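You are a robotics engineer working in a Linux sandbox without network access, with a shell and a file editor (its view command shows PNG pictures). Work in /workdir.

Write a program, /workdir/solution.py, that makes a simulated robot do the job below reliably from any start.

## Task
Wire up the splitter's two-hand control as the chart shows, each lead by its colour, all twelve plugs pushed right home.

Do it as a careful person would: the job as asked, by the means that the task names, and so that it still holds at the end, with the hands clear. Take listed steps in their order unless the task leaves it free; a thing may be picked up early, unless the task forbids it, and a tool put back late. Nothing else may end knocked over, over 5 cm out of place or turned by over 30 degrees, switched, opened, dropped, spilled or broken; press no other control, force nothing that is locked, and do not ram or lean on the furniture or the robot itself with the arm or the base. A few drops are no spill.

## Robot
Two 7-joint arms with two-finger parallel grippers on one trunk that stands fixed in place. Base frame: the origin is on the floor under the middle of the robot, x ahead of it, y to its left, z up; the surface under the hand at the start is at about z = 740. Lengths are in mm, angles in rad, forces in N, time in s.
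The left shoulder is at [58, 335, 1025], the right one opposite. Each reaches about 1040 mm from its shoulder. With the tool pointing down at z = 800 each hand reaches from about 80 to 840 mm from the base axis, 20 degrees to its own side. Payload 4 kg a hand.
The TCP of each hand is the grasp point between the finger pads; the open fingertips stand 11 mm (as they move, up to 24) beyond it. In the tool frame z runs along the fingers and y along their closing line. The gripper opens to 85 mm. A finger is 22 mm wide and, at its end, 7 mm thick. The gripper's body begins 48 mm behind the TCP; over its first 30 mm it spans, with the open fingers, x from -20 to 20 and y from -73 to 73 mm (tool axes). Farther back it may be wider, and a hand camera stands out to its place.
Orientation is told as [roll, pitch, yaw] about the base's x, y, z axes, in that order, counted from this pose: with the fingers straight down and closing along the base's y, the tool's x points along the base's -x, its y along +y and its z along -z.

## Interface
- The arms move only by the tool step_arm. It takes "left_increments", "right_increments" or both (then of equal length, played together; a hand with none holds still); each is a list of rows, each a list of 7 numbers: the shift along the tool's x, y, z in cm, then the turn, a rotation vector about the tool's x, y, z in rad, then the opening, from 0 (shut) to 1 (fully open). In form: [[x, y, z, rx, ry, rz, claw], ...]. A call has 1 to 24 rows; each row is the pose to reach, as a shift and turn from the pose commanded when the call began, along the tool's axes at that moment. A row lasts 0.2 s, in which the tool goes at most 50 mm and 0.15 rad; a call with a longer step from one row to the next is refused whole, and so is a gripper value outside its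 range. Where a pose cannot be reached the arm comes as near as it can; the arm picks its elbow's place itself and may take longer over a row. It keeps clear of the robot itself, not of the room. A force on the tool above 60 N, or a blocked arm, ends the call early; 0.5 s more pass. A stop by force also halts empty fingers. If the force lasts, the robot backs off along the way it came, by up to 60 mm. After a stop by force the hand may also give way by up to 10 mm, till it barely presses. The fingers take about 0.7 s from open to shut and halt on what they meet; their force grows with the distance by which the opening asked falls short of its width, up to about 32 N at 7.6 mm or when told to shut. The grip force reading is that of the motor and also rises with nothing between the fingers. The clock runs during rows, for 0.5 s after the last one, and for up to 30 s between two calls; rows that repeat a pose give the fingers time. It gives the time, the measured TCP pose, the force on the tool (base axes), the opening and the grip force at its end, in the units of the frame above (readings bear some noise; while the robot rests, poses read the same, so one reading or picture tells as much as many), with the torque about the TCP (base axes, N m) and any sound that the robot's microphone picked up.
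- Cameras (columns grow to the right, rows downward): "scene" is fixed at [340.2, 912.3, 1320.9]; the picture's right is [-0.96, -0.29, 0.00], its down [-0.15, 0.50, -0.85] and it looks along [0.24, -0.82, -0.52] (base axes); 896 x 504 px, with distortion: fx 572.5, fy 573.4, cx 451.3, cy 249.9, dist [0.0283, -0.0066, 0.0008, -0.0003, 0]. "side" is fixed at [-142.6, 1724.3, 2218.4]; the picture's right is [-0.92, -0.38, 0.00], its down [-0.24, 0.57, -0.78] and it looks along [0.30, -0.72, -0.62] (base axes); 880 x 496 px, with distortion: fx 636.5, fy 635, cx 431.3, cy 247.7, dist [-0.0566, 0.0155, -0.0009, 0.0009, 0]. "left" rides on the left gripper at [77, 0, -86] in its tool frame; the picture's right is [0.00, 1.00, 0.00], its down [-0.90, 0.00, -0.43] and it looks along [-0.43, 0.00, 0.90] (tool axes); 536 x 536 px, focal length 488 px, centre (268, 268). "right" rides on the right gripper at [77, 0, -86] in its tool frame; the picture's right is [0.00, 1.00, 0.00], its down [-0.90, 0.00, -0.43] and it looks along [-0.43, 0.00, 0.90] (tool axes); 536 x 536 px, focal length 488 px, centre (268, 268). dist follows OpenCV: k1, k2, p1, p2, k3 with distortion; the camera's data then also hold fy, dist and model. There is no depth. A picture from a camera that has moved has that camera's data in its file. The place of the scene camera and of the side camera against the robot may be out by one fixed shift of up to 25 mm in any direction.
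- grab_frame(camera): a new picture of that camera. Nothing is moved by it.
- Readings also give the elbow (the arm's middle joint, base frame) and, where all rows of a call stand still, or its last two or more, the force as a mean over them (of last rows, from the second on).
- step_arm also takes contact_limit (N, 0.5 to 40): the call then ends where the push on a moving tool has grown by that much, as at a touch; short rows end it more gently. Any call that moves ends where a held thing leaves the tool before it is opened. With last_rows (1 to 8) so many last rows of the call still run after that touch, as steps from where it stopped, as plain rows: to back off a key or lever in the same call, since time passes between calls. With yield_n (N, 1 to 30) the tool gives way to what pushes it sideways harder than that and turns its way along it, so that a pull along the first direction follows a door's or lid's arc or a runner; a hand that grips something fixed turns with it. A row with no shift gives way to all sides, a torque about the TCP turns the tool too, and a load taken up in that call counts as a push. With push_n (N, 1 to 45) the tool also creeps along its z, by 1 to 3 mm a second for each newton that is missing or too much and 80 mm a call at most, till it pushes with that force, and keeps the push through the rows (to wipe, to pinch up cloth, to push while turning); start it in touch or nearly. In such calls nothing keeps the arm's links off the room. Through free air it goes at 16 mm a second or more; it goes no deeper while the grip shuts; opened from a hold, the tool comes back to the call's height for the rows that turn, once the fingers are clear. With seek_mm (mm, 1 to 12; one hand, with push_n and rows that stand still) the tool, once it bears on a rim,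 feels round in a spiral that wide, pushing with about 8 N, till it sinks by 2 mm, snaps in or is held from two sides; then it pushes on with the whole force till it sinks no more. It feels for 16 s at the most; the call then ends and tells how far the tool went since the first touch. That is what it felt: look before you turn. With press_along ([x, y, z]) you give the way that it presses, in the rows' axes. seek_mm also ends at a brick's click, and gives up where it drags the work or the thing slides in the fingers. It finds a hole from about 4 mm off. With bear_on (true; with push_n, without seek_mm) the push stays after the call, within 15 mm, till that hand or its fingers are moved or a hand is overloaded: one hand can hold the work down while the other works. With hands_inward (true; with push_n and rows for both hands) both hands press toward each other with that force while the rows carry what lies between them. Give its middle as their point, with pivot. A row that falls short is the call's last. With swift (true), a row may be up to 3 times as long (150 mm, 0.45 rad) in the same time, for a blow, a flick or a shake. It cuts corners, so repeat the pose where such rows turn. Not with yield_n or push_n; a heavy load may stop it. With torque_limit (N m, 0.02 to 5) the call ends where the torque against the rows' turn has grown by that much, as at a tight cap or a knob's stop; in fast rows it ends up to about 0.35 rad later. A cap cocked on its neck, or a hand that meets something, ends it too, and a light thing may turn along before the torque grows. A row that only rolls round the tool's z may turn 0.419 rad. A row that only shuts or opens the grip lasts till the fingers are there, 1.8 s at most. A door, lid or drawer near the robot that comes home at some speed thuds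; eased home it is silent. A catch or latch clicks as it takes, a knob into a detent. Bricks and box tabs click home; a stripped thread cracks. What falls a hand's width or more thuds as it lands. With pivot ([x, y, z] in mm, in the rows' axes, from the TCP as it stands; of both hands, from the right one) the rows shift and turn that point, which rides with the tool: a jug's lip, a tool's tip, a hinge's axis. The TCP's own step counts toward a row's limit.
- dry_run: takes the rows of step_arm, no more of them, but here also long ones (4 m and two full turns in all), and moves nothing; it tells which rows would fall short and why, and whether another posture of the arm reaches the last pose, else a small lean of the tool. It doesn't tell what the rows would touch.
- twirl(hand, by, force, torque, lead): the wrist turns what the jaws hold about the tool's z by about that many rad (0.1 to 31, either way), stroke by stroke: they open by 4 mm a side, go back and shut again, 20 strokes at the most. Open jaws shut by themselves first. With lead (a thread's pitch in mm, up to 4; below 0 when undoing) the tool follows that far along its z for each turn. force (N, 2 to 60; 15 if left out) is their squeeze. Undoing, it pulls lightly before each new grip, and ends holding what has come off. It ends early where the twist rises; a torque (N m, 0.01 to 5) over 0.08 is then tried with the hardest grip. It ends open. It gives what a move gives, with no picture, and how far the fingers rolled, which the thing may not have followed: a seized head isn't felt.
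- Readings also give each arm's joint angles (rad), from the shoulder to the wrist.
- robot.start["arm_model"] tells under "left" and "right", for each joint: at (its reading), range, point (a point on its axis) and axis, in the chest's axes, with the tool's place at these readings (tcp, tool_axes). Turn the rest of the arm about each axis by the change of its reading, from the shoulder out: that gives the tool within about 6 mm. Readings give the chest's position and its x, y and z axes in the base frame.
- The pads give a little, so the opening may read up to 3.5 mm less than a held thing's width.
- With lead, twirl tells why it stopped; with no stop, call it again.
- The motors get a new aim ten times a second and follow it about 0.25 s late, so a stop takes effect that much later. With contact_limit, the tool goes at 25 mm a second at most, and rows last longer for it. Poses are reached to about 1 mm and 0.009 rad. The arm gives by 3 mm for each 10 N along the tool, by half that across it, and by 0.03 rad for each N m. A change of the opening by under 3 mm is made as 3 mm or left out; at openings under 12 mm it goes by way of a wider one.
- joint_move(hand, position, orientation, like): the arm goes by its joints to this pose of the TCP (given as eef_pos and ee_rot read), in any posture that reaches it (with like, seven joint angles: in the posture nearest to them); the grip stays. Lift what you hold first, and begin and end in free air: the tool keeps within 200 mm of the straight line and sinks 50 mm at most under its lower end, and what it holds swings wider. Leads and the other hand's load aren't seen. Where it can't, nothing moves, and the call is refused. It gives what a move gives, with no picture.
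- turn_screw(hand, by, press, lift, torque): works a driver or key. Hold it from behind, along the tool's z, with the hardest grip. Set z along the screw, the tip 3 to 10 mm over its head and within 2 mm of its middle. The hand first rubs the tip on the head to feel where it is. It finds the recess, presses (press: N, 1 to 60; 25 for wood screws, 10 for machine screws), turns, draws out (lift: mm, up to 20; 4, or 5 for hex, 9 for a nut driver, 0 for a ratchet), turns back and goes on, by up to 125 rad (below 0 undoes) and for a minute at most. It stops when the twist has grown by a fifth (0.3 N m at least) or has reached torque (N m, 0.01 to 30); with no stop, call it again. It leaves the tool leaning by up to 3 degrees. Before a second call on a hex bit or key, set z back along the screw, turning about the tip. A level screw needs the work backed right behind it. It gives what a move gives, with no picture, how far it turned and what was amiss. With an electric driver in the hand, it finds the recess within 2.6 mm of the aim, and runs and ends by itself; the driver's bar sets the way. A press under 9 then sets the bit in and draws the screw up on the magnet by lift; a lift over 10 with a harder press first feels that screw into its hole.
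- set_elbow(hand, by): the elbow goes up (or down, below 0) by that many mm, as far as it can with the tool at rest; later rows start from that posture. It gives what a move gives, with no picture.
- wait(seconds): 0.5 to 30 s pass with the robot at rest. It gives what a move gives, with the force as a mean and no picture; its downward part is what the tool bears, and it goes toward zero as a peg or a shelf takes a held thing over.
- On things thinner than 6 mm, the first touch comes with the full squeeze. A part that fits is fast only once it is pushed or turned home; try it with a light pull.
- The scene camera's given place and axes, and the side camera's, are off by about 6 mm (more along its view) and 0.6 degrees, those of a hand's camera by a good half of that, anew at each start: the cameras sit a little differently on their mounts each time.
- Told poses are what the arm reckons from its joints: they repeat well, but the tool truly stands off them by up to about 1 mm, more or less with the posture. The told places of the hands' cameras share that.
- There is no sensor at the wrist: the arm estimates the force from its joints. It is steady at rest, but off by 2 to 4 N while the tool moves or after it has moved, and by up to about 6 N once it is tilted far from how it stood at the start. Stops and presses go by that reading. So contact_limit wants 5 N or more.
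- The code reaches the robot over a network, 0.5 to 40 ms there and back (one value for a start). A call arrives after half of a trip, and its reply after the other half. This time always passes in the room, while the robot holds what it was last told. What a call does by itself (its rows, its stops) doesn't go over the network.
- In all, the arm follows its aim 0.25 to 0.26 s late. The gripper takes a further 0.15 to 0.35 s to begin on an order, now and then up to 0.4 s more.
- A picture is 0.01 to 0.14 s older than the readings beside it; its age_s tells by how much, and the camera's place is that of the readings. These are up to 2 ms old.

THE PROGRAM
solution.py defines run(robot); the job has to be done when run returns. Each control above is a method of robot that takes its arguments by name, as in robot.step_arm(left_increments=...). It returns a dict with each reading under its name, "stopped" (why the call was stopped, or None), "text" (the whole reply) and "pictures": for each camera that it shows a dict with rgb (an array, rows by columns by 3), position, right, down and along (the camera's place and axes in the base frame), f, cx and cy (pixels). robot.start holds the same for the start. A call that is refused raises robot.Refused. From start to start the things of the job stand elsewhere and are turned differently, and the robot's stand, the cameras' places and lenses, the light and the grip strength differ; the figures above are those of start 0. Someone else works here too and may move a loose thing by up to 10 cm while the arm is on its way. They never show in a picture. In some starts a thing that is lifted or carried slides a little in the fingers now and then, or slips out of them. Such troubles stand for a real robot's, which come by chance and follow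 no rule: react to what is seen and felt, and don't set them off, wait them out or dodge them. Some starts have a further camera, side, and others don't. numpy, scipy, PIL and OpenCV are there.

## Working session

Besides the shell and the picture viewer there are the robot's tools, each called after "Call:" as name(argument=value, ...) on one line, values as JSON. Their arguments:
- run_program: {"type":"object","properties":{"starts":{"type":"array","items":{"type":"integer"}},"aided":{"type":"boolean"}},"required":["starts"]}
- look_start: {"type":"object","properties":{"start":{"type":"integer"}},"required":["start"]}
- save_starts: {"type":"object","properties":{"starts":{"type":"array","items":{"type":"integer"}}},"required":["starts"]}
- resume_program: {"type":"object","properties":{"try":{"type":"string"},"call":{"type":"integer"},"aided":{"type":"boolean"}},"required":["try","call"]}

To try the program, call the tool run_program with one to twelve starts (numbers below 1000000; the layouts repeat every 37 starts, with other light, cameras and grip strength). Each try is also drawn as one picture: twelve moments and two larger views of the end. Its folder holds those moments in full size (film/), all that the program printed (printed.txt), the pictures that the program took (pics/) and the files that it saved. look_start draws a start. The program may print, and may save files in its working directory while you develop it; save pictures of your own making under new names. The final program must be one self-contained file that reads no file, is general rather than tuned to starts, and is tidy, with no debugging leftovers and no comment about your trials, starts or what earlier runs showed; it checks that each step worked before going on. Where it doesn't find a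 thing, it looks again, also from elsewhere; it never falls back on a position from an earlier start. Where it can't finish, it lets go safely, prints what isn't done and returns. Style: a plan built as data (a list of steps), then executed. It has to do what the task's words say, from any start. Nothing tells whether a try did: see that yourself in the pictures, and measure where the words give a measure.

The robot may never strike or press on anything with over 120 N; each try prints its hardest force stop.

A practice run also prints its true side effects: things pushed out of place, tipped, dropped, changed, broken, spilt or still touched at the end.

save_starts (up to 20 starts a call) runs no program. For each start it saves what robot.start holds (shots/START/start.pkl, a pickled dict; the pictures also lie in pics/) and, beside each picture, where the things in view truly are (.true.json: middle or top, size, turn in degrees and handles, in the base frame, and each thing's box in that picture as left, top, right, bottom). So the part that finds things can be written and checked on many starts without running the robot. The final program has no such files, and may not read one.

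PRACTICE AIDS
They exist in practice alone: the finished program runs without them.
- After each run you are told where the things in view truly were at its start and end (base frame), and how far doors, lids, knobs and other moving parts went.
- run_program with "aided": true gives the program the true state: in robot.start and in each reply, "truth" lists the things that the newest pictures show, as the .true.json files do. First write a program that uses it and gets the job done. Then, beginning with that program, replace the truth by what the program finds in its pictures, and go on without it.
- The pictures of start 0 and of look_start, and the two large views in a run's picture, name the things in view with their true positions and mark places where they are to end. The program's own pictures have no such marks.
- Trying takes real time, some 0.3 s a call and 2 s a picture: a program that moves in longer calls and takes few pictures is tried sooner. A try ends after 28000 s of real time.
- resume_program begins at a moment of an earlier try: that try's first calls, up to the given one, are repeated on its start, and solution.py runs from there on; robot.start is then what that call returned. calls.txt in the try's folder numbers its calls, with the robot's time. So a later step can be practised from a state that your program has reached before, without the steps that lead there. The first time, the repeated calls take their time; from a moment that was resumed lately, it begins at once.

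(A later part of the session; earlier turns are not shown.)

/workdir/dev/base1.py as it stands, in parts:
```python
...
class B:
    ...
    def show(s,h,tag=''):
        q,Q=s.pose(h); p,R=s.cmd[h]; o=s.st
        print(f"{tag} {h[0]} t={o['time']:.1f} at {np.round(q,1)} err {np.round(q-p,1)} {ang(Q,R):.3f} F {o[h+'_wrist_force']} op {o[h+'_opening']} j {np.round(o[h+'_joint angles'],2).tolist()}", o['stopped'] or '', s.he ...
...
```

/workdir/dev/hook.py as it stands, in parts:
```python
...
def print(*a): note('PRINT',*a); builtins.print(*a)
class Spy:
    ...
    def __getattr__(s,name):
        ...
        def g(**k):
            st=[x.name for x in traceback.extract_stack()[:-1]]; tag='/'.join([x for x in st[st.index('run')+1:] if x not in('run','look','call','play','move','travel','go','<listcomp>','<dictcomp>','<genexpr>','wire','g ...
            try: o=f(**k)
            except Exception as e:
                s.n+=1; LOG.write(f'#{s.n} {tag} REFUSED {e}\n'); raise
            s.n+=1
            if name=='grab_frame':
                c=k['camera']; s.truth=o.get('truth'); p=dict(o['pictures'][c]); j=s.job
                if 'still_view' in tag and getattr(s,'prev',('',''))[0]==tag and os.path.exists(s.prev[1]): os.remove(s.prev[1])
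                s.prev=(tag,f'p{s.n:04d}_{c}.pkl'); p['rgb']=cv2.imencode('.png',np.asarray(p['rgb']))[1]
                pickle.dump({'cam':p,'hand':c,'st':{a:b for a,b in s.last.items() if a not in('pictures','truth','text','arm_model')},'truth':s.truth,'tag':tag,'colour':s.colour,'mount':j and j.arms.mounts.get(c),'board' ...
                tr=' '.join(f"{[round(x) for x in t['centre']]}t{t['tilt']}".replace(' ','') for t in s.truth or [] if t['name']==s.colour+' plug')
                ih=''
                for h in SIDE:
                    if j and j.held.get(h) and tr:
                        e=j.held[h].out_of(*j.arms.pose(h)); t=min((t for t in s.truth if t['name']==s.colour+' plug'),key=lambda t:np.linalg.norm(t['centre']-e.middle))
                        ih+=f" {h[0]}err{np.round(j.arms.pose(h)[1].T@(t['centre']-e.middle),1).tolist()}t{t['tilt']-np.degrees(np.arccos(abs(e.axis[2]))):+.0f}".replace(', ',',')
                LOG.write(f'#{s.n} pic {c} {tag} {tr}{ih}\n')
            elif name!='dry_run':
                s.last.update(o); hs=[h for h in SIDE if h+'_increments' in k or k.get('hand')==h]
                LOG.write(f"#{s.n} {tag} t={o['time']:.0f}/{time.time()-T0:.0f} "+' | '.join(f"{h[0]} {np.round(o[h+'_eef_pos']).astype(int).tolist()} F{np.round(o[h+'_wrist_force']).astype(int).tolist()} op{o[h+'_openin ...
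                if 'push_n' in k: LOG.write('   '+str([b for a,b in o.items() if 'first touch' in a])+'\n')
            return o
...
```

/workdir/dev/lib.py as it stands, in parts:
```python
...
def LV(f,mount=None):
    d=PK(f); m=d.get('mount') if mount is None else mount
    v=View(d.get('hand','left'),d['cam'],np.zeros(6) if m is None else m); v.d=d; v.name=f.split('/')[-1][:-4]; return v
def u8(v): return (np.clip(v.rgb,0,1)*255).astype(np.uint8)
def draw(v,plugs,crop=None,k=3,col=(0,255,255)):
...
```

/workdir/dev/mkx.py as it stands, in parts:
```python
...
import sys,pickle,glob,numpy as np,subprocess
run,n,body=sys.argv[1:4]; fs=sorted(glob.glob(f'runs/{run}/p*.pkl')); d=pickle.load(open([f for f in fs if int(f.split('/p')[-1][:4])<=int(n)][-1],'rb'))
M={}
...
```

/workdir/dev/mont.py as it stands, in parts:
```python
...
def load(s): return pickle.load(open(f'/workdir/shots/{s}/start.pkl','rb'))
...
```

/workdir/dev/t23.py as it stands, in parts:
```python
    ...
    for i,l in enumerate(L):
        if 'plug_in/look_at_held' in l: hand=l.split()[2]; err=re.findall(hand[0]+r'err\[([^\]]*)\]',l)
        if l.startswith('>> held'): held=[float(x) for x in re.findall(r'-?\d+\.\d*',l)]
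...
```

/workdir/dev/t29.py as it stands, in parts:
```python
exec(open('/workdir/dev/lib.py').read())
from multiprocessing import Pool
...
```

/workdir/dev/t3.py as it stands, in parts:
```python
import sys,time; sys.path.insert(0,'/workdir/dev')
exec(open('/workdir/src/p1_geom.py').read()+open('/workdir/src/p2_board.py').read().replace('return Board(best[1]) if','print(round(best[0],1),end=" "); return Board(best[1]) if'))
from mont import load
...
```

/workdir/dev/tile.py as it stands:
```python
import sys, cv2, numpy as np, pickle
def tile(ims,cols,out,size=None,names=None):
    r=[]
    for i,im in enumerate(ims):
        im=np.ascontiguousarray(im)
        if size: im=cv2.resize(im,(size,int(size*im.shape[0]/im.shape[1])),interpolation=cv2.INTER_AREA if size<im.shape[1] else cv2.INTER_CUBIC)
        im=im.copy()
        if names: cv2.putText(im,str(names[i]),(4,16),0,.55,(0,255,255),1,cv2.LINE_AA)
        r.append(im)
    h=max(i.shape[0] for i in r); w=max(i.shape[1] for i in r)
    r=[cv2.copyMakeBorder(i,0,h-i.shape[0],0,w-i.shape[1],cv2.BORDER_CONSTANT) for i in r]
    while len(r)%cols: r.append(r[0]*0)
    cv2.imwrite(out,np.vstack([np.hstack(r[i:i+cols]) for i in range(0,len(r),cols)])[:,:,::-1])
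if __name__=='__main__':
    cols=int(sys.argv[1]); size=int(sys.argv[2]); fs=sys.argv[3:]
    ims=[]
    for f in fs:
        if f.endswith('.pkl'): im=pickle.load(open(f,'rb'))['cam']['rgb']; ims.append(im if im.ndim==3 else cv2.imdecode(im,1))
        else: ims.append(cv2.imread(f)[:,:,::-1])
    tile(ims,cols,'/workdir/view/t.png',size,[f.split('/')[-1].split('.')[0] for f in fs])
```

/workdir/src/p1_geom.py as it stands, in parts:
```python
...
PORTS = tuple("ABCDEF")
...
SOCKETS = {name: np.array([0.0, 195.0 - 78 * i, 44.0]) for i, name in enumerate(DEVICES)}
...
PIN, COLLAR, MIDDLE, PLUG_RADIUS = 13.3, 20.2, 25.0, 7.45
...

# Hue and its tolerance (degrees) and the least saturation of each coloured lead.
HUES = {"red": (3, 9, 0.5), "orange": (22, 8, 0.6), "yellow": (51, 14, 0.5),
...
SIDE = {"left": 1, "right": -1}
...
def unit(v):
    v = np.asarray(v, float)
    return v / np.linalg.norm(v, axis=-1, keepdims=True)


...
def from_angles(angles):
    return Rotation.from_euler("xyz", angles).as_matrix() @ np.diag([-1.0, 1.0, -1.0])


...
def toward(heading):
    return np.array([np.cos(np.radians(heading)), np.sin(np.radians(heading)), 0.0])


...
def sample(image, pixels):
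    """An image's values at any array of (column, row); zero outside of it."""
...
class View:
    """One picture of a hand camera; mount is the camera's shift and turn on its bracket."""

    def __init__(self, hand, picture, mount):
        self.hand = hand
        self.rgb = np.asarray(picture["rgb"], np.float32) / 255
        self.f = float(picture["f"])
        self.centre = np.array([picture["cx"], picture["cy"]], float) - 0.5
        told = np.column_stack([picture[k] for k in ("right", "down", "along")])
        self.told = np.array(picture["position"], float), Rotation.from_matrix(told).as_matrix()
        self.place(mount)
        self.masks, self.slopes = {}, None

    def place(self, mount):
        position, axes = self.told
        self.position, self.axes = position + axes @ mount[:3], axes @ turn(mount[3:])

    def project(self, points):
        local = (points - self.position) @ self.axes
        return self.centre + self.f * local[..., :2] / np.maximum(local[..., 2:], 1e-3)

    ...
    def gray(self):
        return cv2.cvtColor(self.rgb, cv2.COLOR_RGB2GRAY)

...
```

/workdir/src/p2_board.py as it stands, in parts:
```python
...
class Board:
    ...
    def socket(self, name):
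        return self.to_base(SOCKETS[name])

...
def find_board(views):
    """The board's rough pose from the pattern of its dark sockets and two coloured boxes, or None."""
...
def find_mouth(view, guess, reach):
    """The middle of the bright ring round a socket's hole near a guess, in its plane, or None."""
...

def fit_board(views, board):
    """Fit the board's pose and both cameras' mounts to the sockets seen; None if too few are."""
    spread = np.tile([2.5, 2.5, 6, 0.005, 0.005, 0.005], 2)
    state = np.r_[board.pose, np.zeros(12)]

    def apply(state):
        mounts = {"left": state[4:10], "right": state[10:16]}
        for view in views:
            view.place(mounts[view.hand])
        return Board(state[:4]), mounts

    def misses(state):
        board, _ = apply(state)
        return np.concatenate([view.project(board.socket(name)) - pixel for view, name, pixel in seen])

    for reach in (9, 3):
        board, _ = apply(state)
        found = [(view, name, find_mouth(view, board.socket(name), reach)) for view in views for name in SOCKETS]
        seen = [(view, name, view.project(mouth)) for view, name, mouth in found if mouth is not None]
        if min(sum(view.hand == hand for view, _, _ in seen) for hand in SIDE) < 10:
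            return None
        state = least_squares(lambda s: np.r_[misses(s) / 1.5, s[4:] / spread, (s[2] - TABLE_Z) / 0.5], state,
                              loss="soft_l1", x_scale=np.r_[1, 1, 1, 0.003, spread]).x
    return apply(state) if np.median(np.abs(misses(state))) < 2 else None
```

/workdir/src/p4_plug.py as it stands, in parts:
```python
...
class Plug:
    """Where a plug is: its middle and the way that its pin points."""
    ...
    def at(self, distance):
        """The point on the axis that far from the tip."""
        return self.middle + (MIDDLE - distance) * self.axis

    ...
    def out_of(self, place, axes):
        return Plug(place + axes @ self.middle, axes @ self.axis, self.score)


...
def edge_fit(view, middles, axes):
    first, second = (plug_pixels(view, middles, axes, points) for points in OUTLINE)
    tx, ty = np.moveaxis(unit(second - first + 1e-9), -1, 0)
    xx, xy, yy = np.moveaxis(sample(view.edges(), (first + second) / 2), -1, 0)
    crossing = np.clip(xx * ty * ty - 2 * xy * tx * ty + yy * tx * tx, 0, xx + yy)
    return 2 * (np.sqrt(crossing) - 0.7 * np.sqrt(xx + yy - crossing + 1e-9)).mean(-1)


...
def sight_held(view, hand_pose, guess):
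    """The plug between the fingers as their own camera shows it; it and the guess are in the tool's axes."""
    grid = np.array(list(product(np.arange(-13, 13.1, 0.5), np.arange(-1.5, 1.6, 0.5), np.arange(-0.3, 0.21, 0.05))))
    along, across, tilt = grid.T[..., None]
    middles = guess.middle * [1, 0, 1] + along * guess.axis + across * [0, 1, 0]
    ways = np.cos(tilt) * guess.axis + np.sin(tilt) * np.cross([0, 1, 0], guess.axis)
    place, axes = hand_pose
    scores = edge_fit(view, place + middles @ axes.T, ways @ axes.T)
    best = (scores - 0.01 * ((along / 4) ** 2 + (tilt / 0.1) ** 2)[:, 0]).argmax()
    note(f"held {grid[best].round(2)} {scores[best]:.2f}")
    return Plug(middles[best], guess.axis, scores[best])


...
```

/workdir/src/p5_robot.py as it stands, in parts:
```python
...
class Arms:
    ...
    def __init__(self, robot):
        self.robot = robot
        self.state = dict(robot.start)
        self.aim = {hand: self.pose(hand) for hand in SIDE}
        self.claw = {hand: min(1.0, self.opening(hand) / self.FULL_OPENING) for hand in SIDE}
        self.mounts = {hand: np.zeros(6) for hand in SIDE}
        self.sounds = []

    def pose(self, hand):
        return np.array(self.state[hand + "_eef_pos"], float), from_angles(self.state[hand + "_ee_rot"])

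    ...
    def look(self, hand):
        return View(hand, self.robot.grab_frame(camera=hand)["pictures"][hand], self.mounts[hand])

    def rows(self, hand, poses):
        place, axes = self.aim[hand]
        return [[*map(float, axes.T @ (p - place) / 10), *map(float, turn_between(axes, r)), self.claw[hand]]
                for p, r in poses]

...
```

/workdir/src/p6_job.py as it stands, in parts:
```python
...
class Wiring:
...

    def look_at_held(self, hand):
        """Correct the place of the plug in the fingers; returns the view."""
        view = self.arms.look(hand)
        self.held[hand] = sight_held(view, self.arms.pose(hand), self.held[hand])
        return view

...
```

View /workdir/runs/036_start2033/film.png

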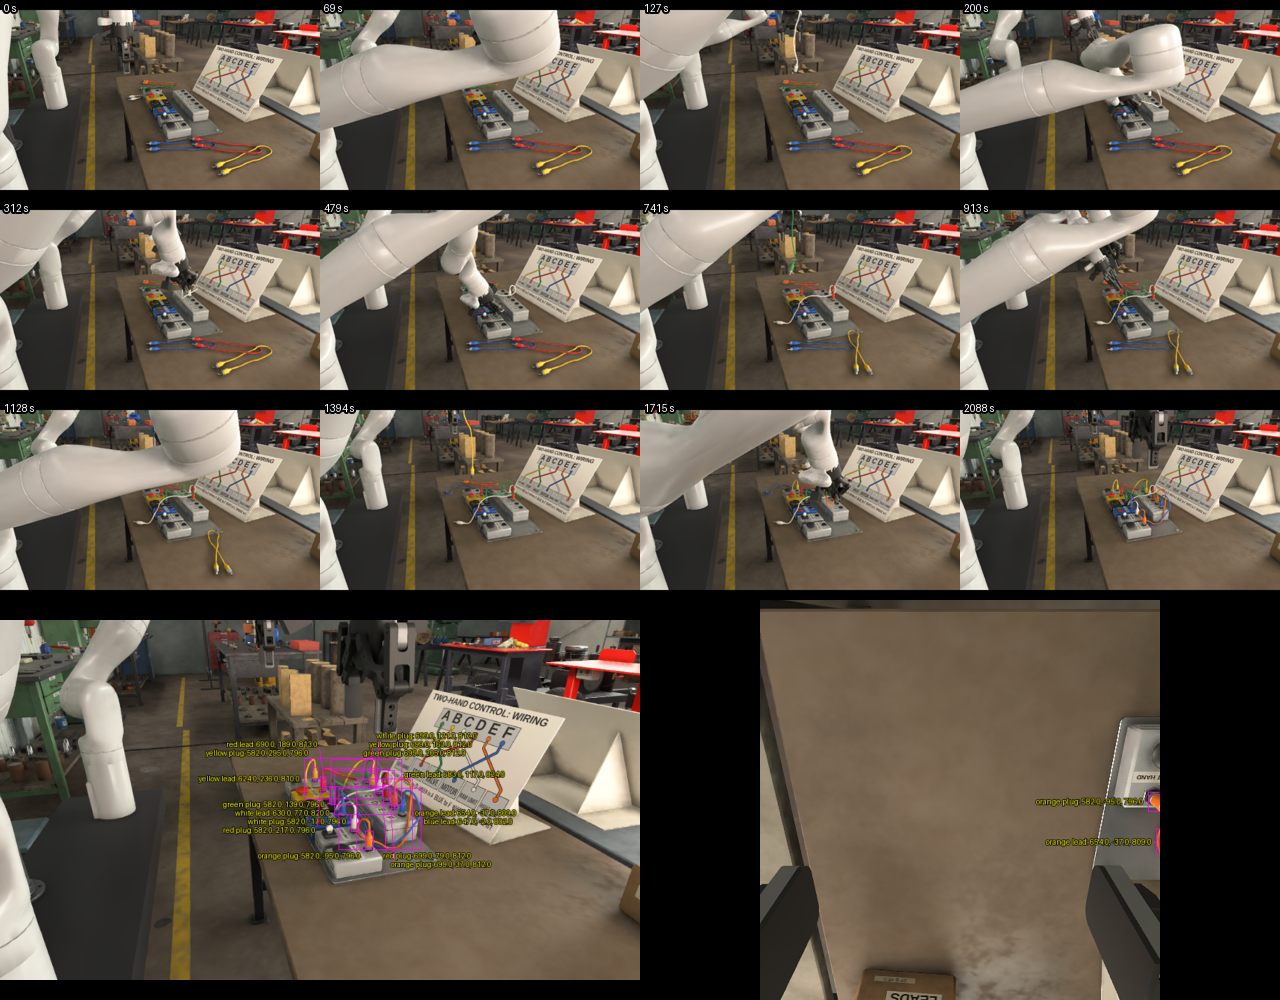

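```bash
cd /workdir && cat > dev/t32.py <<'E'
from lib import *
import re
run=sys.argv[1]; ims=[]
fs=[f for f in sorted(glob.glob(f'runs/{run}/p*.pkl'))]
M={}
for f in fs:
    d=pickle.load(open(f,'rb'))
    if 'look_at_held' in d['tag'] and len(ims)<int(sys.argv[2]):
        v=LV(f); h=v.hand; M[h]=d['mount']; st=d['st']; pose=np.array(st[h+'_eef_pos']),from_angles(st[h+'_ee_rot'])
        p=Plug(*d['held'][h]).out_of(*pose); im=draw(v,[p],crop=38,k=400); cv2.putText(im,v.name,(5,20),0,.6,(255,0,255),2); ims.append(im)
print({h:np.r_[m[:3].round(1),np.degrees(m[3:]).round(2)].tolist() for h,m in M.items()}, d['board'], v.f, v.centre)
for i,im in enumerate(ims): cv2.imwrite(f'/tmp/h{i}.png',im[...,::-1])
import subprocess; subprocess.run(['python','dev/tile.py','4','400']+[f'/tmp/h{i}.png' for i in range(len(ims))])
E
python dev/t32.py 036_start2033 8; python - <<'E'
import pickle,glob,numpy as np
for r in sorted(glob.glob('/workdir/runs/036_*')):
    M={}
    for f in sorted(glob.glob(r+'/p*.pkl'))[10:30]:
        d=pickle.load(open(f,'rb')); M[d['hand']]=d['mount']
    import re
    L=open(r+'/log.txt').read().split('\n'); H={'left':[],'right':[]}
    for i,l in enumerate(L):
        if l.startswith('>> held'): H[L[i-1].split()[2]].append([float(x) for x in re.findall(r'-?\d+\.\d*',l)])
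    print(r[-4:],d['board'].round(1)[:3],*[(np.r_[M[h][:3].round(1),np.degrees(M[h][3:]).round(1)].tolist(),np.median(H[h],0).round(2).tolist()) for h in ('left','right')])
E
```

```text
{'left': [-0.7, 1.1, -3.2, 0.11, 0.27, 0.81], 'right': [-0.3, 0.2, 8.4, -0.25, 0.04, 0.35]} [ 5.84360993e+02  9.83784778e+01  7.39889271e+02 -4.85761381e-03] 487.6 [267.5 267.5]
2000 [582.3 -50.6 739.9] ([-0.7, -0.9, 0.6, -0.0, 0.1, 0.4], [0.5, -0.5, -0.05, 1.04]) ([0.6, 0.3, -3.8, -0.1, 0.4, 0.0], [1.0, 0.0, -0.05, 1.04])
2003 [533.2  49.4 740. ] ([0.1, 0.4, -2.6, -0.1, -0.3, 0.3], [0.75, 0.5, -0.05, 0.92]) ([-5.4, -1.4, -1.5, -0.4, 0.3, -0.1], [0.25, -1.5, -0.05, 1.0])
2006 [532.9  48.8 739.9] ([0.1, -1.2, 3.7, -0.2, 0.3, 0.3], [0.25, -0.5, -0.05, 1.0]) ([-2.3, 5.4, -0.9, -0.4, 0.3, -0.0], [0.75, -1.0, -0.05, 1.0])
2009 [531.9  99.9 739.8] ([-3.4, 4.1, -5.7, -0.2, 0.0, -0.3], [1.5, 0.0, -0.05, 0.95]) ([0.9, 2.4, 2.1, -0.4, 0.2, -0.4], [0.5, 0.5, -0.05, 1.04])
2012 [532.2   0.9 739.8] ([-2.4, 0.3, -2.0, -0.2, -0.1, 0.1], [0.75, 1.0, -0.05, 0.94]) ([-0.5, 3.1, 3.6, -0.2, 0.1, -0.4], [0.5, 0.5, -0.05, 1.04])
2015 [ 5.333e+02 -3.000e-01  7.399e+02] ([4.5, 0.5, -1.7, -0.1, 0.1, 0.1], [0.5, 0.25, -0.05, 1.0]) ([-1.7, -2.1, -2.5, 0.0, -0.1, -0.3], [0.5, -1.5, -0.05, 0.94])
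2018 [582.6 -50.3 740.1] ([2.2, -2.9, 4.0, -0.5, 0.2, 0.0], [1.0, 0.5, -0.05, 0.94]) ([-2.0, -0.3, 12.2, 0.1, -0.1, -0.0], [1.0, -0.5, -0.05, 1.04])
2021 [534.   -1.7 739.9] ([3.6, 0.6, -1.1, 0.1, 0.1, 0.3], [0.5, 1.0, -0.05, 1.02]) ([-1.7, -0.9, 1.7, 0.3, -0.3, 0.0], [0.5, -1.5, -0.05, 0.6])
2024 [582.2  -0.8 739.9] ([-0.7, -2.6, 1.1, 0.0, 0.2, 0.2], [0.0, 0.0, -0.05, 0.98]) ([-3.6, 1.1, 2.4, -0.0, -0.0, 0.0], [0.5, -0.5, -0.08, 0.96])
2027 [532.3 -50.4 740. ] ([0.0, -1.8, -4.7, -0.2, -0.1, -0.0], [1.25, 0.5, -0.05, 1.02]) ([0.4, -0.9, 1.1, -0.0, 0.2, -0.1], [0.0, 0.5, -0.1, 1.02])
2030 [582.8 -50.3 739.8] ([2.9, -1.3, 6.5, 0.1, -0.0, 0.4], [0.5, -1.0, -0.08, 0.98]) ([-2.5, 1.2, -2.1, 0.2, 0.0, 0.1], [0.5, 0.25, -0.05, 1.0])
2033 [584.4  98.4 739.9] ([-0.7, 1.1, -3.2, 0.1, 0.3, 0.8], [1.0, -1.5, -0.05, 0.91]) ([-0.3, 0.2, 8.4, -0.2, 0.0, 0.3], [0.5, 0.0, -0.05, 0.55])
```

View /workdir/view/t.png

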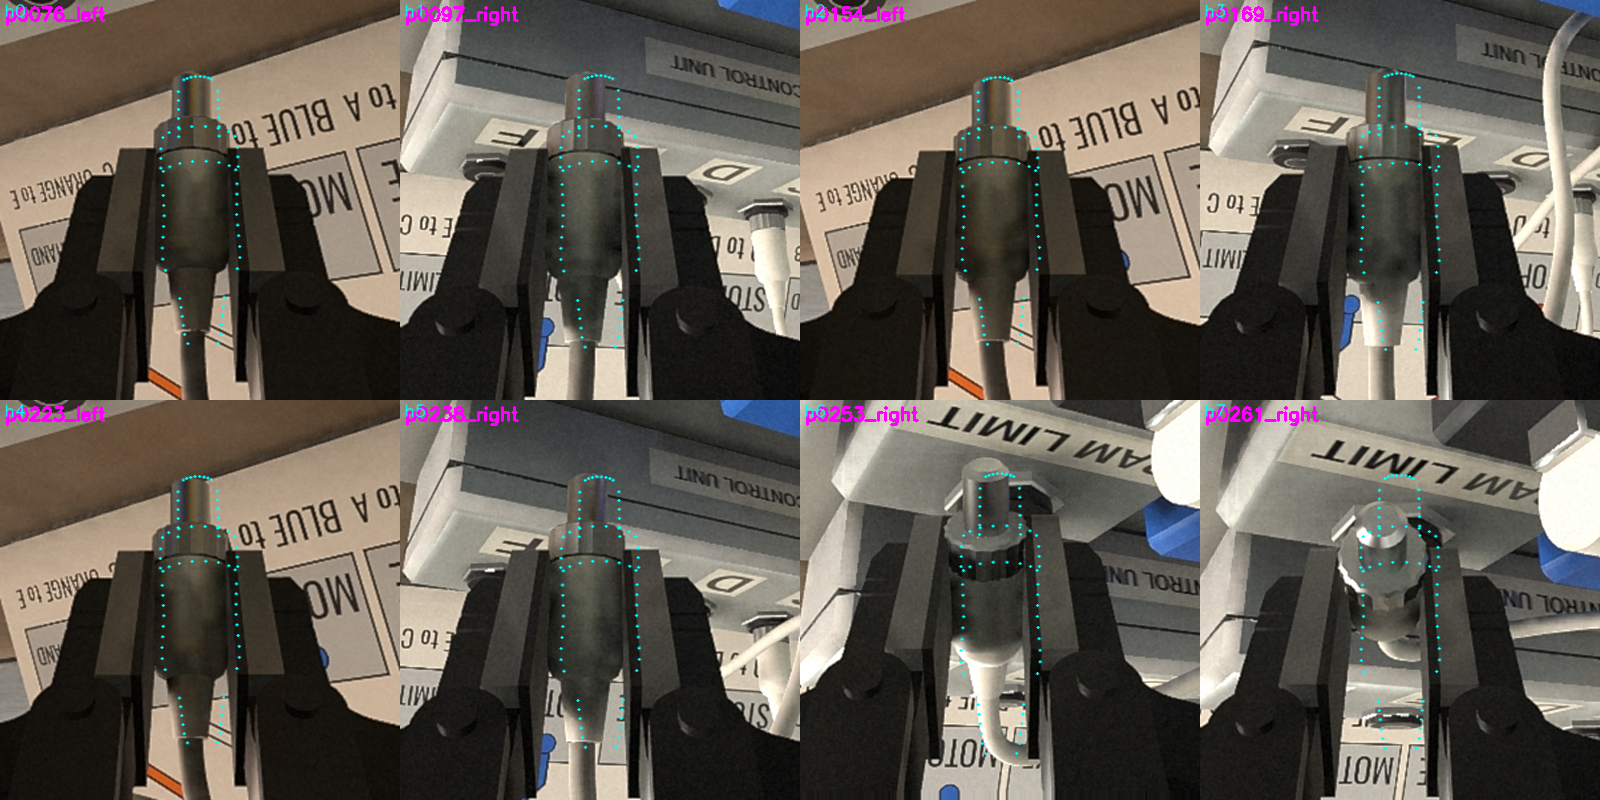

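```bash
cd /workdir && cat > dev/t33.py <<'E'
from lib import *
ims=[]
for run in ('036_start2033','036_start2021','024_start31'):
    fs=sorted(glob.glob(f'runs/{run}/p*.pkl'))[:8]; V=[LV(f) for f in fs]
    vs=[v for v in V if v.hand=='right']
    if not ims: print([(v.name,v.d['tag'],v.d['st']['right_opening']) for v in vs])
    g=np.sqrt(vs[1].rgb)[300:]; m=np.sqrt(np.max([v.rgb for v in vs[:3]],0))[300:]
    ims.append(np.hstack([g,m]))
im=cv2.resize((np.vstack(ims)*255).astype(np.uint8),None,fx=1.4,fy=1.4,interpolation=cv2.INTER_CUBIC); cv2.imwrite('view/t.png',im[...,::-1])
E
python dev/t33.py
```

```text
[('p0005_right', 'survey_board/look_from', 85.3), ('p0008_right', 'survey_board/look_from', 85.3), ('p0011_right', 'survey_board/look_from', 85.3), ('p0014_right', 'read_wiring/look_from', 85.3)]
```

View /workdir/view/t.png

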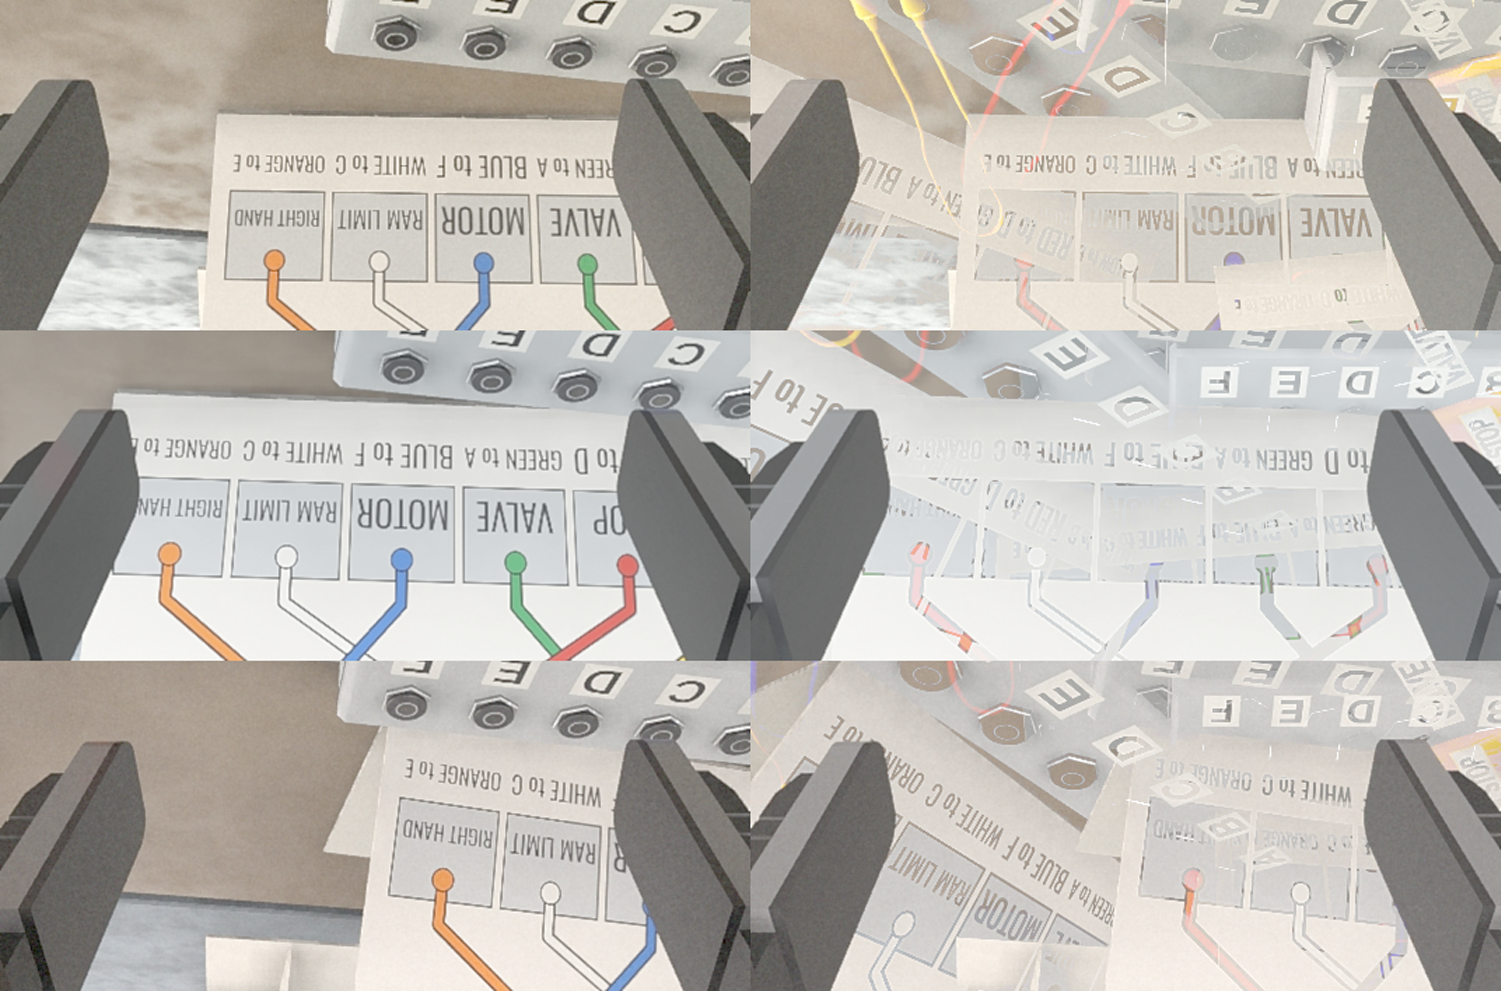

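```bash
cd /workdir && cat > dev/t34.py <<'E'
from lib import *
def pose_of(v):
    st=v.d['st']; return np.array(st[v.hand+'_eef_pos']),from_angles(st[v.hand+'_ee_rot'])
def model(P):
    xn,xf,zt,wi,wo=P
    C=np.array([(xn,wo,-8),(xn,wo,zt),(xn,wi,zt),(xf,wi,zt),(xf,wi,-8)],float)
    return np.array([[a+(b-a)*t for t in np.linspace(.25,.75,5)] for a,b in zip(C,C[1:])])
def slopes(views):
    b=cv2.GaussianBlur(np.sqrt(np.max([v.gray() for v in views],0)),(0,0),1.0)
    return np.dstack([cv2.Sobel(b,-1,1,0),cv2.Sobel(b,-1,0,1)])
if __name__=='__main__':
    # per-edge offsets (px, outward) of the true silhouette against the nominal model under the present calibration
    out=[];ims=[]
    for run in sorted(glob.glob('runs/036_*')+glob.glob('runs/024_*')+glob.glob('runs/022_*')):
        fs=sorted(glob.glob(f'{run}/p*.pkl')); M={}
        for f in fs[10:30]:
            d=pickle.load(open(f,'rb')); M[d['hand']]=d['mount']
        V=[LV(f) for f in fs[:6]]
        for h in ('left','right'):
            vs=[v for v in V if v.hand==h]; v=vs[0]; v.place(M[h]); p,R=pose_of(v); S=slopes(vs); row=[]
            for s in (1,-1):
                px=v.project(p+(model((11,-11,11,42.5,49.5))*[1,s,1])@R.T); t=unit(px[:,-1]-px[:,0]); n=-s*np.stack([t[:,1],-t[:,0]],-1)*-1
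                offs=np.arange(-22,22,.25)
                sc=(sample(S,px[None]+offs[:,None,None,None]*n[None,:,None])*n[None,:,None]).sum(-1).mean(-1)
                row+=list(offs[np.abs(sc).argmax(0)]); sg=sc[np.abs(sc).argmax(0),range(4)]
            out.append(row)
            if len(ims)<2:
                im=cv2.resize((np.sqrt(np.max([x.rgb for x in vs],0))*255).astype(np.uint8),None,fx=3,fy=3,interpolation=cv2.INTER_CUBIC)
                for s in (1,-1):
                    for q in v.project(p+(model((11,-11,11,42.5,49.5))*[1,s,1])@R.T).reshape(-1,2): cv2.circle(im,tuple(((q+.5)*3).astype(int)),3,(0,255,255),-1)
                ims.append(im[990:1500]); print(sg)
    out=np.array(out); print(np.median(out,0),out.std(0).round(1),len(out)); cv2.imwrite('view/t.png',np.vstack(ims)[...,::-1])
E
python dev/t34.py
```

```text
[-0.29396716 -0.59792575 -0.97466054 -0.7160235 ]
[-0.23264146 -0.61824188 -0.78419581 -0.83569128]
[17.625 10.625  2.     0.625 15.25  11.375  1.375 -0.375] [ 7.9  5.6  4.1  4.5 10.3  3.3  3.7  3.8] 60
```

View /workdir/view/t.png

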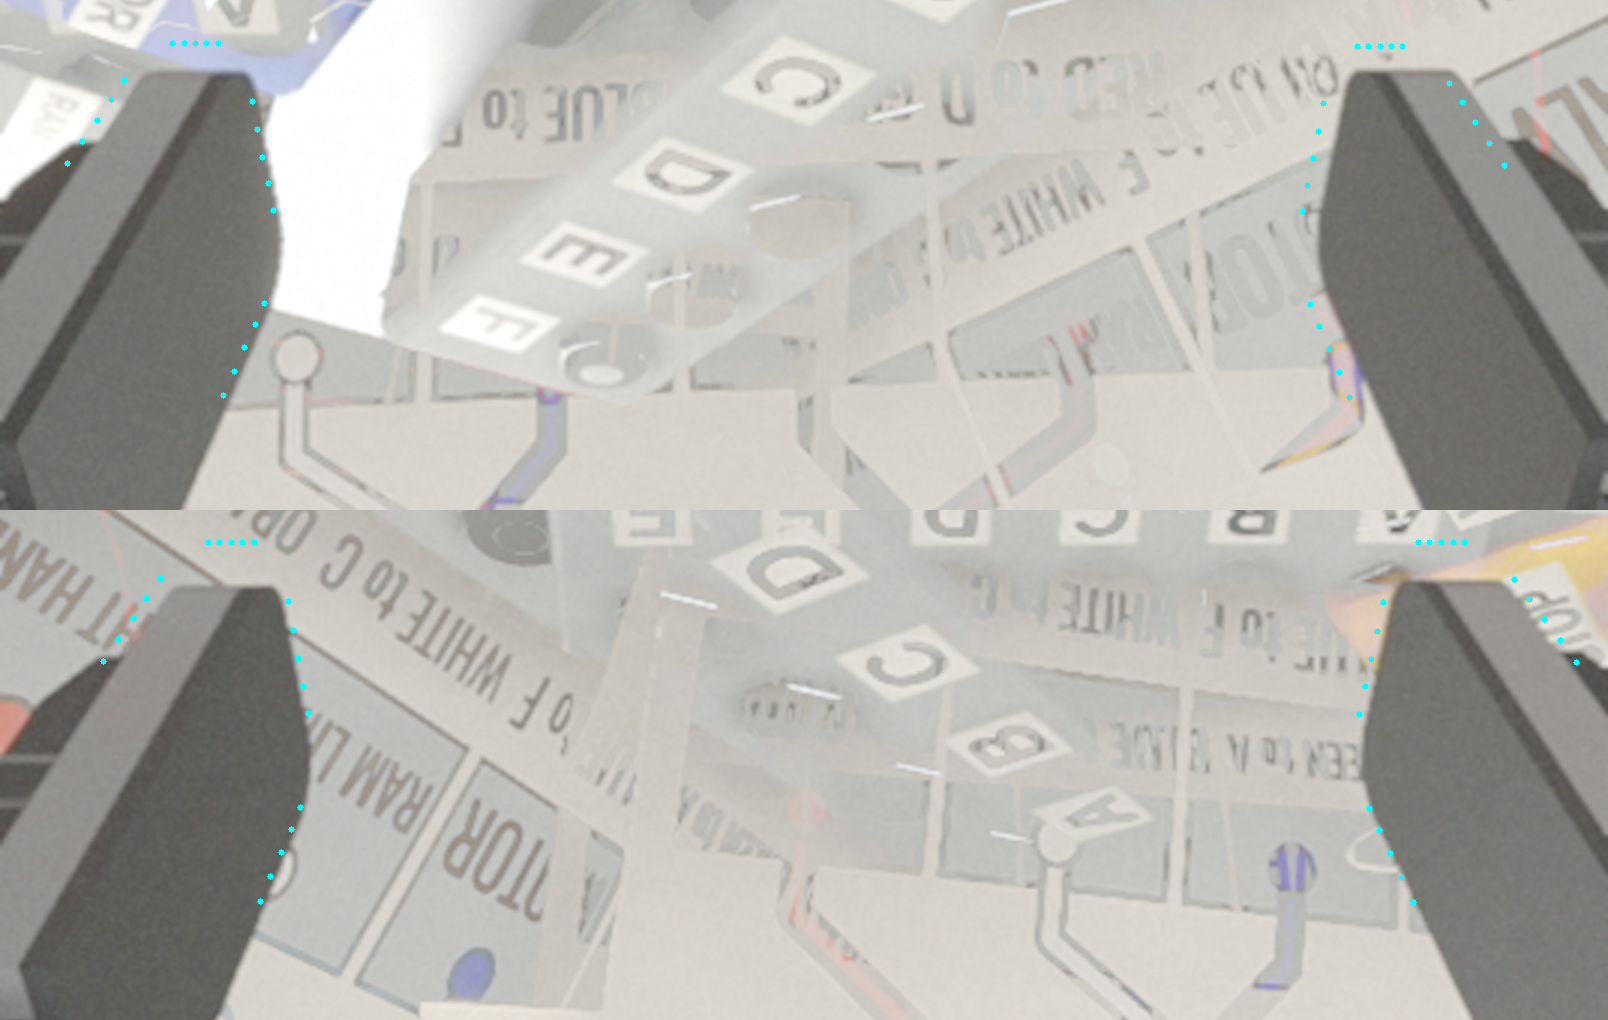

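```bash
cd /workdir && python - <<'E'
def edit(p,pairs):
    s=open(p).read()
    for a,b in pairs:
        assert s.count(a)==1,a
        s=s.replace(a,b)
    open(p,'w').write(s)
edit('src/p1_geom.py',[('''    def __init__(self, hand, picture, mount):
        self.hand = hand
''','''    def __init__(self, hand, hand_pose, picture, mount):
        self.hand, self.hand_pose = hand, hand_pose
'''),
('''# Hue and its tolerance''','''# The edges of the open fingers that their camera sees, in the tool's axes, each with the finger on its right.
FINGER_EDGES = np.array([[(8.8, -48.5, 9.9), (8.8, -43.5, 9.9)], [(6, -42.8, 11), (-6, -42.8, 11)],
                         [(-11, -42.6, 5), (-11, -42.6, -8)]])
FINGER_EDGES = np.vstack([FINGER_EDGES, FINGER_EDGES[:, ::-1] * [1, -1, 1]])

# Hue and its tolerance''')])
edit('src/p5_robot.py',[('''        return View(hand, self.robot.grab_frame(camera=hand)["pictures"][hand], self.mounts[hand])
''','''        picture = self.robot.grab_frame(camera=hand)["pictures"][hand]
        return View(hand, self.pose(hand), picture, self.mounts[hand])
''')])
edit('src/p2_board.py',[('''def fit_board(views, board):
    """Fit the board's pose and both cameras' mounts to the sockets seen; None if too few are."""
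''','''def find_fingers(views):
    """Points of a hand's open fingers, and their pixels in the first of its views."""
    place, axes = views[0].hand_pose
    edges = place + np.linspace(FINGER_EDGES[:, 0], FINGER_EDGES[:, 1], 6) @ axes.T
    brightest = cv2.GaussianBlur(np.sqrt(np.max([view.gray() for view in views], 0)), (0, 0), 1.2)
    slopes = np.dstack([cv2.Sobel(brightest, -1, *order) for order in ((1, 0), (0, 1))])
    outward = unit(views[0].project(edges[-1]) - views[0].project(edges[0]))[:, ::-1] * [1, -1]
    best = np.zeros(3)
    for step, half in ((0.6, (16, 16, 15)), (0.12, (6, 6, 8))):
        grid = np.array(list(product(*(range(-n, n + 1) for n in half)))) * step * [1, 1, 2]
        shifts = best + grid @ views[0].axes.T
        contrast = (sample(slopes, views[0].project(edges + shifts[:, None, None])) * outward).sum(-1)
        best = shifts[np.sqrt(contrast.clip(0)).mean((1, 2)).argmax()]
    return edges[0], views[0].project(edges[0] + best)


def fit_board(views, board):
    """Fit the board's pose and both cameras' mounts to the sockets and the fingers; None if too few sockets show."""
    by_hand = [[view for view in views if view.hand == hand] for hand in SIDE]
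    fingers = [(own[0], *find_fingers(own)) for own in by_hand]
'''),
('''        return np.concatenate([view.project(board.socket(name)) - pixel for view, name, pixel in seen])
''','''        return np.concatenate([*(view.project(board.socket(name)) - pixel for view, name, pixel in seen),
                               *((view.project(points) - pixels).ravel() * FW for view, points, pixels in fingers)])
''')])
edit('dev/lib.py',[("v=View(d.get('hand','left'),d['cam'],","h=d.get('hand','left'); v=View(h,(np.array(d['st'][h+'_eef_pos']),from_angles(d['st'][h+'_ee_rot'])),d['cam'],")])
E
cat > dev/t35.py <<'E'
import lib
from lib import *
from multiprocessing import Pool
def one(run):
    fs=sorted(glob.glob(f'{run}/p*.pkl')); V=[LV(f,np.zeros(6)) for f in fs[:6]]; rough=find_board(V[:2]); out={}
    H=[]
    for f in fs:
        d=pickle.load(open(f,'rb'))
        if 'look_at_held' in d['tag'] and len(H)<6: H.append(LV(f))
    for fw in (0,1,2,4):
        lib.FW=fw
        for v in V: v.place(np.zeros(6))
        b,M=fit_board(V,rough); p=b.pose
        err=[p[0]-(532.5 if p[0]<557 else 582.5),p[1]-50*round(p[1]/50),p[2]-740,np.degrees(p[3])]
        ac={'left':[],'right':[]}; mo=[]
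        for v in H:
            v.place(M[v.hand]); g=Plug(*v.d['held'][v.hand]); pl,R=v.hand_pose
            grid=np.array(list(product(np.arange(-5,5.1,.5),np.arange(-4,4.1,.25),(-.1,-.05,0))))
            mid=g.middle*[1,0,1]+grid[:,:1]*g.axis+grid[:,1:2]*[0,1,0]; ways=np.cos(grid[:,2:])*g.axis+np.sin(grid[:,2:])*np.cross([0,1,0],g.axis)
            sc=edge_fit(v,pl+mid@R.T,ways@R.T); ac[v.hand].append(grid[sc.argmax(),1])
            s=min((b.socket(n) for n in SOCKETS),key=lambda s:np.linalg.norm(s-pl)); m=find_mouth(v,s,4)
            if m is not None: mo.append((m-s)[:2])
        out[fw]=err+[np.median(ac['left']),np.median(ac['right'])]+list(np.abs(mo).mean(0))
    return out
if __name__=='__main__':
    runs=sorted(glob.glob('runs/036_*')+glob.glob('runs/024_*')+glob.glob('runs/022_*'))
    with Pool(6) as p: R=p.map(one,runs)
    np.set_printoptions(linewidth=200,suppress=True,precision=2)
    for fw in R[0]:
        A=np.array([r[fw] for r in R]); print(fw,'mean',A.mean(0),'sd',A.std(0),'max',np.abs(A).max(0))
E
nproc; time OMP_NUM_THREADS=1 python dev/t35.py
```

```text
2
0 mean [ 0.12 -0.2  -0.14  0.    0.16 -0.13  0.57  0.44] sd [0.74 0.69 0.15 0.16 0.71 0.96 0.25 0.14] max [1.86 1.67 0.58 0.33 1.5  2.75 1.25 0.8 ]
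1 mean [ 0.02 -0.19 -0.32 -0.02  0.03  0.06  0.58  0.42] sd [0.56 0.45 0.51 0.12 0.42 0.26 0.3  0.16] max [1.61 1.06 1.9  0.28 1.   0.75 1.29 0.75]
2 mean [-0.01 -0.18 -0.34 -0.02  0.01  0.07  0.6   0.42] sd [0.55 0.45 0.52 0.12 0.42 0.26 0.31 0.18] max [1.56 1.13 1.96 0.31 1.   0.75 1.33 0.88]
4 mean [-0.04 -0.17 -0.35 -0.03  0.    0.06  0.59  0.43] sd [0.54 0.45 0.54 0.13 0.42 0.25 0.3  0.18] max [1.41 1.11 2.01 0.32 1.   0.75 1.29 0.96]
real	1m5.701s
user	2m2.095s
sys	0m6.088s
```

```bash
cd /workdir && cat > dev/t36.py <<'E'
import lib,re
from lib import *
from multiprocessing import Pool
lib.note=lambda *a:None
CFG=[(0,.5),(1,.5),(1,.1),(.5,.1)]
def one(run):
    fs=sorted(glob.glob(f'{run}/p*.pkl')); V=[LV(f,np.zeros(6)) for f in fs[:6]]; rough=find_board(V[:2]); out={}
    L=open(run+'/log.txt').read().split('\n'); E=[]
    for i,l in enumerate(L):
        if 'pic' in l and 'plug_in/look_at_held' in l:
            n=int(l.split()[0][1:]); h=l.split()[2]; sock=' '.join(re.match(r'>> mouth ([A-Z ]+) ',L[i+2]).group(1).split()).replace(' N','')
            k=next(j for j in range(i+3,len(L)) if 'release' in L[j] or 'PRINT' in L[j]); blk=L[i:k]
            if 'PRINT' in L[k] or sum('>> rock' in x for x in blk)!=2: continue
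            P=lambda x:np.array(eval(re.search(r'[lr] (\[.*?\])',x).group(1)),float)
            rim=P(next(x for x in blk if 'tap/press' in x)); end=P(L[k-1])
            v=LV(f'{run}/p{n:04d}_{h}.pkl'); E.append((v,sock if sock in SOCKETS else sock[:-2],rim,end))
    for cfg in CFG:
        lib.FW,lib.ZS=cfg
        for v in V: v.place(np.zeros(6))
        b,M=fit_board(V,rough); rows=[]
        for v,s,rim,end in E:
            v.place(M[v.hand]); pl,R=v.hand_pose; g=sight_held(v,v.hand_pose,Plug(*v.d['held'][v.hand])); m=find_mouth(v,b.socket(s),3); m=b.socket(s) if m is None else m
            hd=b.heading-25*SIDE[v.hand]; e=g.out_of(end,R).at(0)-m
            rows.append([e@toward(hd),e@toward(hd+90),e[2]+PIN,(m-g.out_of(rim,R).at(0))[2],s in PORTS,SIDE[v.hand],g.score])
        out[cfg]=rows
    return out
if __name__=='__main__':
    runs=sorted(glob.glob('runs/036_*')+glob.glob('runs/024_*'))
    with Pool(2) as p: R=p.map(one,runs)
    pickle.dump(R,open('/tmp/R.pkl','wb'))
    np.set_printoptions(linewidth=200,suppress=True,precision=2)
    for c in R[0]:
        A=np.vstack([r[c] for r in R]); print(c,len(A),'mean',A.mean(0)[:4],'sd',A.std(0)[:4],'95%',np.percentile(np.abs(A-A.mean(0)),95,0)[:4], 'fwd|rim',np.polyfit(A[:,3],A[:,0],1),(A[:,0]-np.polyval(np.polyfit(A[:,3],A[:,0],1),A[:,3])).std().round(2))
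        for port in (0,1):
            for sd in (1,-1): B=A[(A[:,4]==port)&(A[:,5]==sd)]; print('    ',port,sd,B.mean(0)[:4],B.std(0)[:4])
E
sed -i 's|(s\[2\] - TABLE_Z) / 0.5\]|(s[2] - TABLE_Z) / ZS]|' src/p2_board.py; sed -i 's/np.arange(-1.5, 1.6, 0.5), np.arange(-0.3, 0.21, 0.05)/np.arange(-3, 3.1, 0.5), np.arange(-0.3, 0.21, 0.05)/' src/p4_plug.py; time OMP_NUM_THREADS=1 python dev/t36.py
```

```text
multiprocessing.pool.RemoteTraceback: 
"""
Traceback (most recent call last):
  File "/workdir/dev/t36.py", line 15, in one
    rim=P(next(x for x in blk if 'tap/press' in x)); end=P(L[k-1])
                                                         ~^^^^^^^^
  File "/workdir/dev/t36.py", line 14, in <lambda>
    P=lambda x:np.array(eval(re.search(r'[lr] (\[.*?\])',x).group(1)),float)
                             ^^^^^^^^^^^^^^^^^^^^^^^^^^^^^^^^^^^^
AttributeError: 'NoneType' object has no attribute 'group'
"""

The above exception was the direct cause of the following exception:

Traceback (most recent call last):
  File "/workdir/dev/t36.py", line 29, in <module>
    with Pool(2) as p: R=p.map(one,runs)
                         ~~~~~^^^^^^^^^^
AttributeError: 'NoneType' object has no attribute 'group'

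real	1m2.821s
user	1m54.323s
sys	0m3.149s
```

```bash
cd /workdir && sed -i "s/end=P(L\[k-1\])/end=P([x for x in blk if 'rock\/press' in x][-1])/" dev/t36.py;  time OMP_NUM_THREADS=1 python dev/t36.py 2>&1 | tail -24
```

```text
(0, 0.5) 282 mean [ 0.83 -0.02 -1.53  1.88] sd [1.21 0.48 1.09 1.04] 95% [2.33 0.91 2.22 1.98] fwd|rim [ 0.89 -0.84] 0.78
     0 1 [ 0.2  -0.09 -1.22  1.26] [1.24 0.46 1.17 0.84]
     0 -1 [ 0.67  0.13 -1.56  1.54] [0.85 0.48 0.97 0.75]
     1 1 [ 0.97 -0.15 -1.46  2.19] [1.2  0.43 1.08 1.05]
     1 -1 [ 1.59  0.06 -1.95  2.63] [1.07 0.51 0.97 0.89]
(1, 0.5) 282 mean [ 0.97  0.02 -1.59  1.94] sd [1.26 0.48 1.05 1.  ] 95% [2.28 0.95 2.13 1.94] fwd|rim [ 0.98 -0.93] 0.8
     0 1 [ 0.32 -0.07 -1.35  1.39] [1.23 0.48 1.03 0.76]
     0 -1 [ 0.72  0.15 -1.51  1.48] [1.04 0.49 1.09 0.83]
     1 1 [ 1.21 -0.08 -1.63  2.36] [1.14 0.41 0.96 0.9 ]
     1 -1 [ 1.7   0.08 -1.91  2.59] [1.19 0.51 1.02 0.91]
(1, 0.1) 282 mean [ 1.21  0.01 -1.87  2.22] sd [1.17 0.49 0.91 0.88] 95% [2.01 0.93 1.75 1.63] fwd|rim [ 0.97 -0.94] 0.8
     0 1 [ 0.57 -0.08 -1.63  1.67] [1.19 0.49 0.93 0.7 ]
     0 -1 [ 0.98  0.15 -1.82  1.79] [0.89 0.49 0.92 0.67]
     1 1 [ 1.44 -0.09 -1.91  2.64] [1.03 0.41 0.85 0.77]
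     1 -1 [ 1.92  0.06 -2.16  2.85] [1.11 0.53 0.84 0.73]
(0.5, 0.1) 282 mean [ 1.15  0.01 -1.81  2.16] sd [1.13 0.49 0.9  0.88] 95% [1.95 0.92 1.75 1.64] fwd|rim [ 0.91 -0.82] 0.8
     0 1 [ 0.55 -0.06 -1.58  1.62] [1.15 0.47 0.94 0.7 ]
     0 -1 [ 0.88  0.17 -1.75  1.73] [0.87 0.48 0.88 0.64]
     1 1 [ 1.41 -0.15 -1.84  2.57] [0.99 0.39 0.85 0.8 ]
     1 -1 [ 1.82  0.09 -2.12  2.8 ] [1.08 0.53 0.83 0.72]
real	1m10.598s
user	2m14.464s
sys	0m3.464s
```

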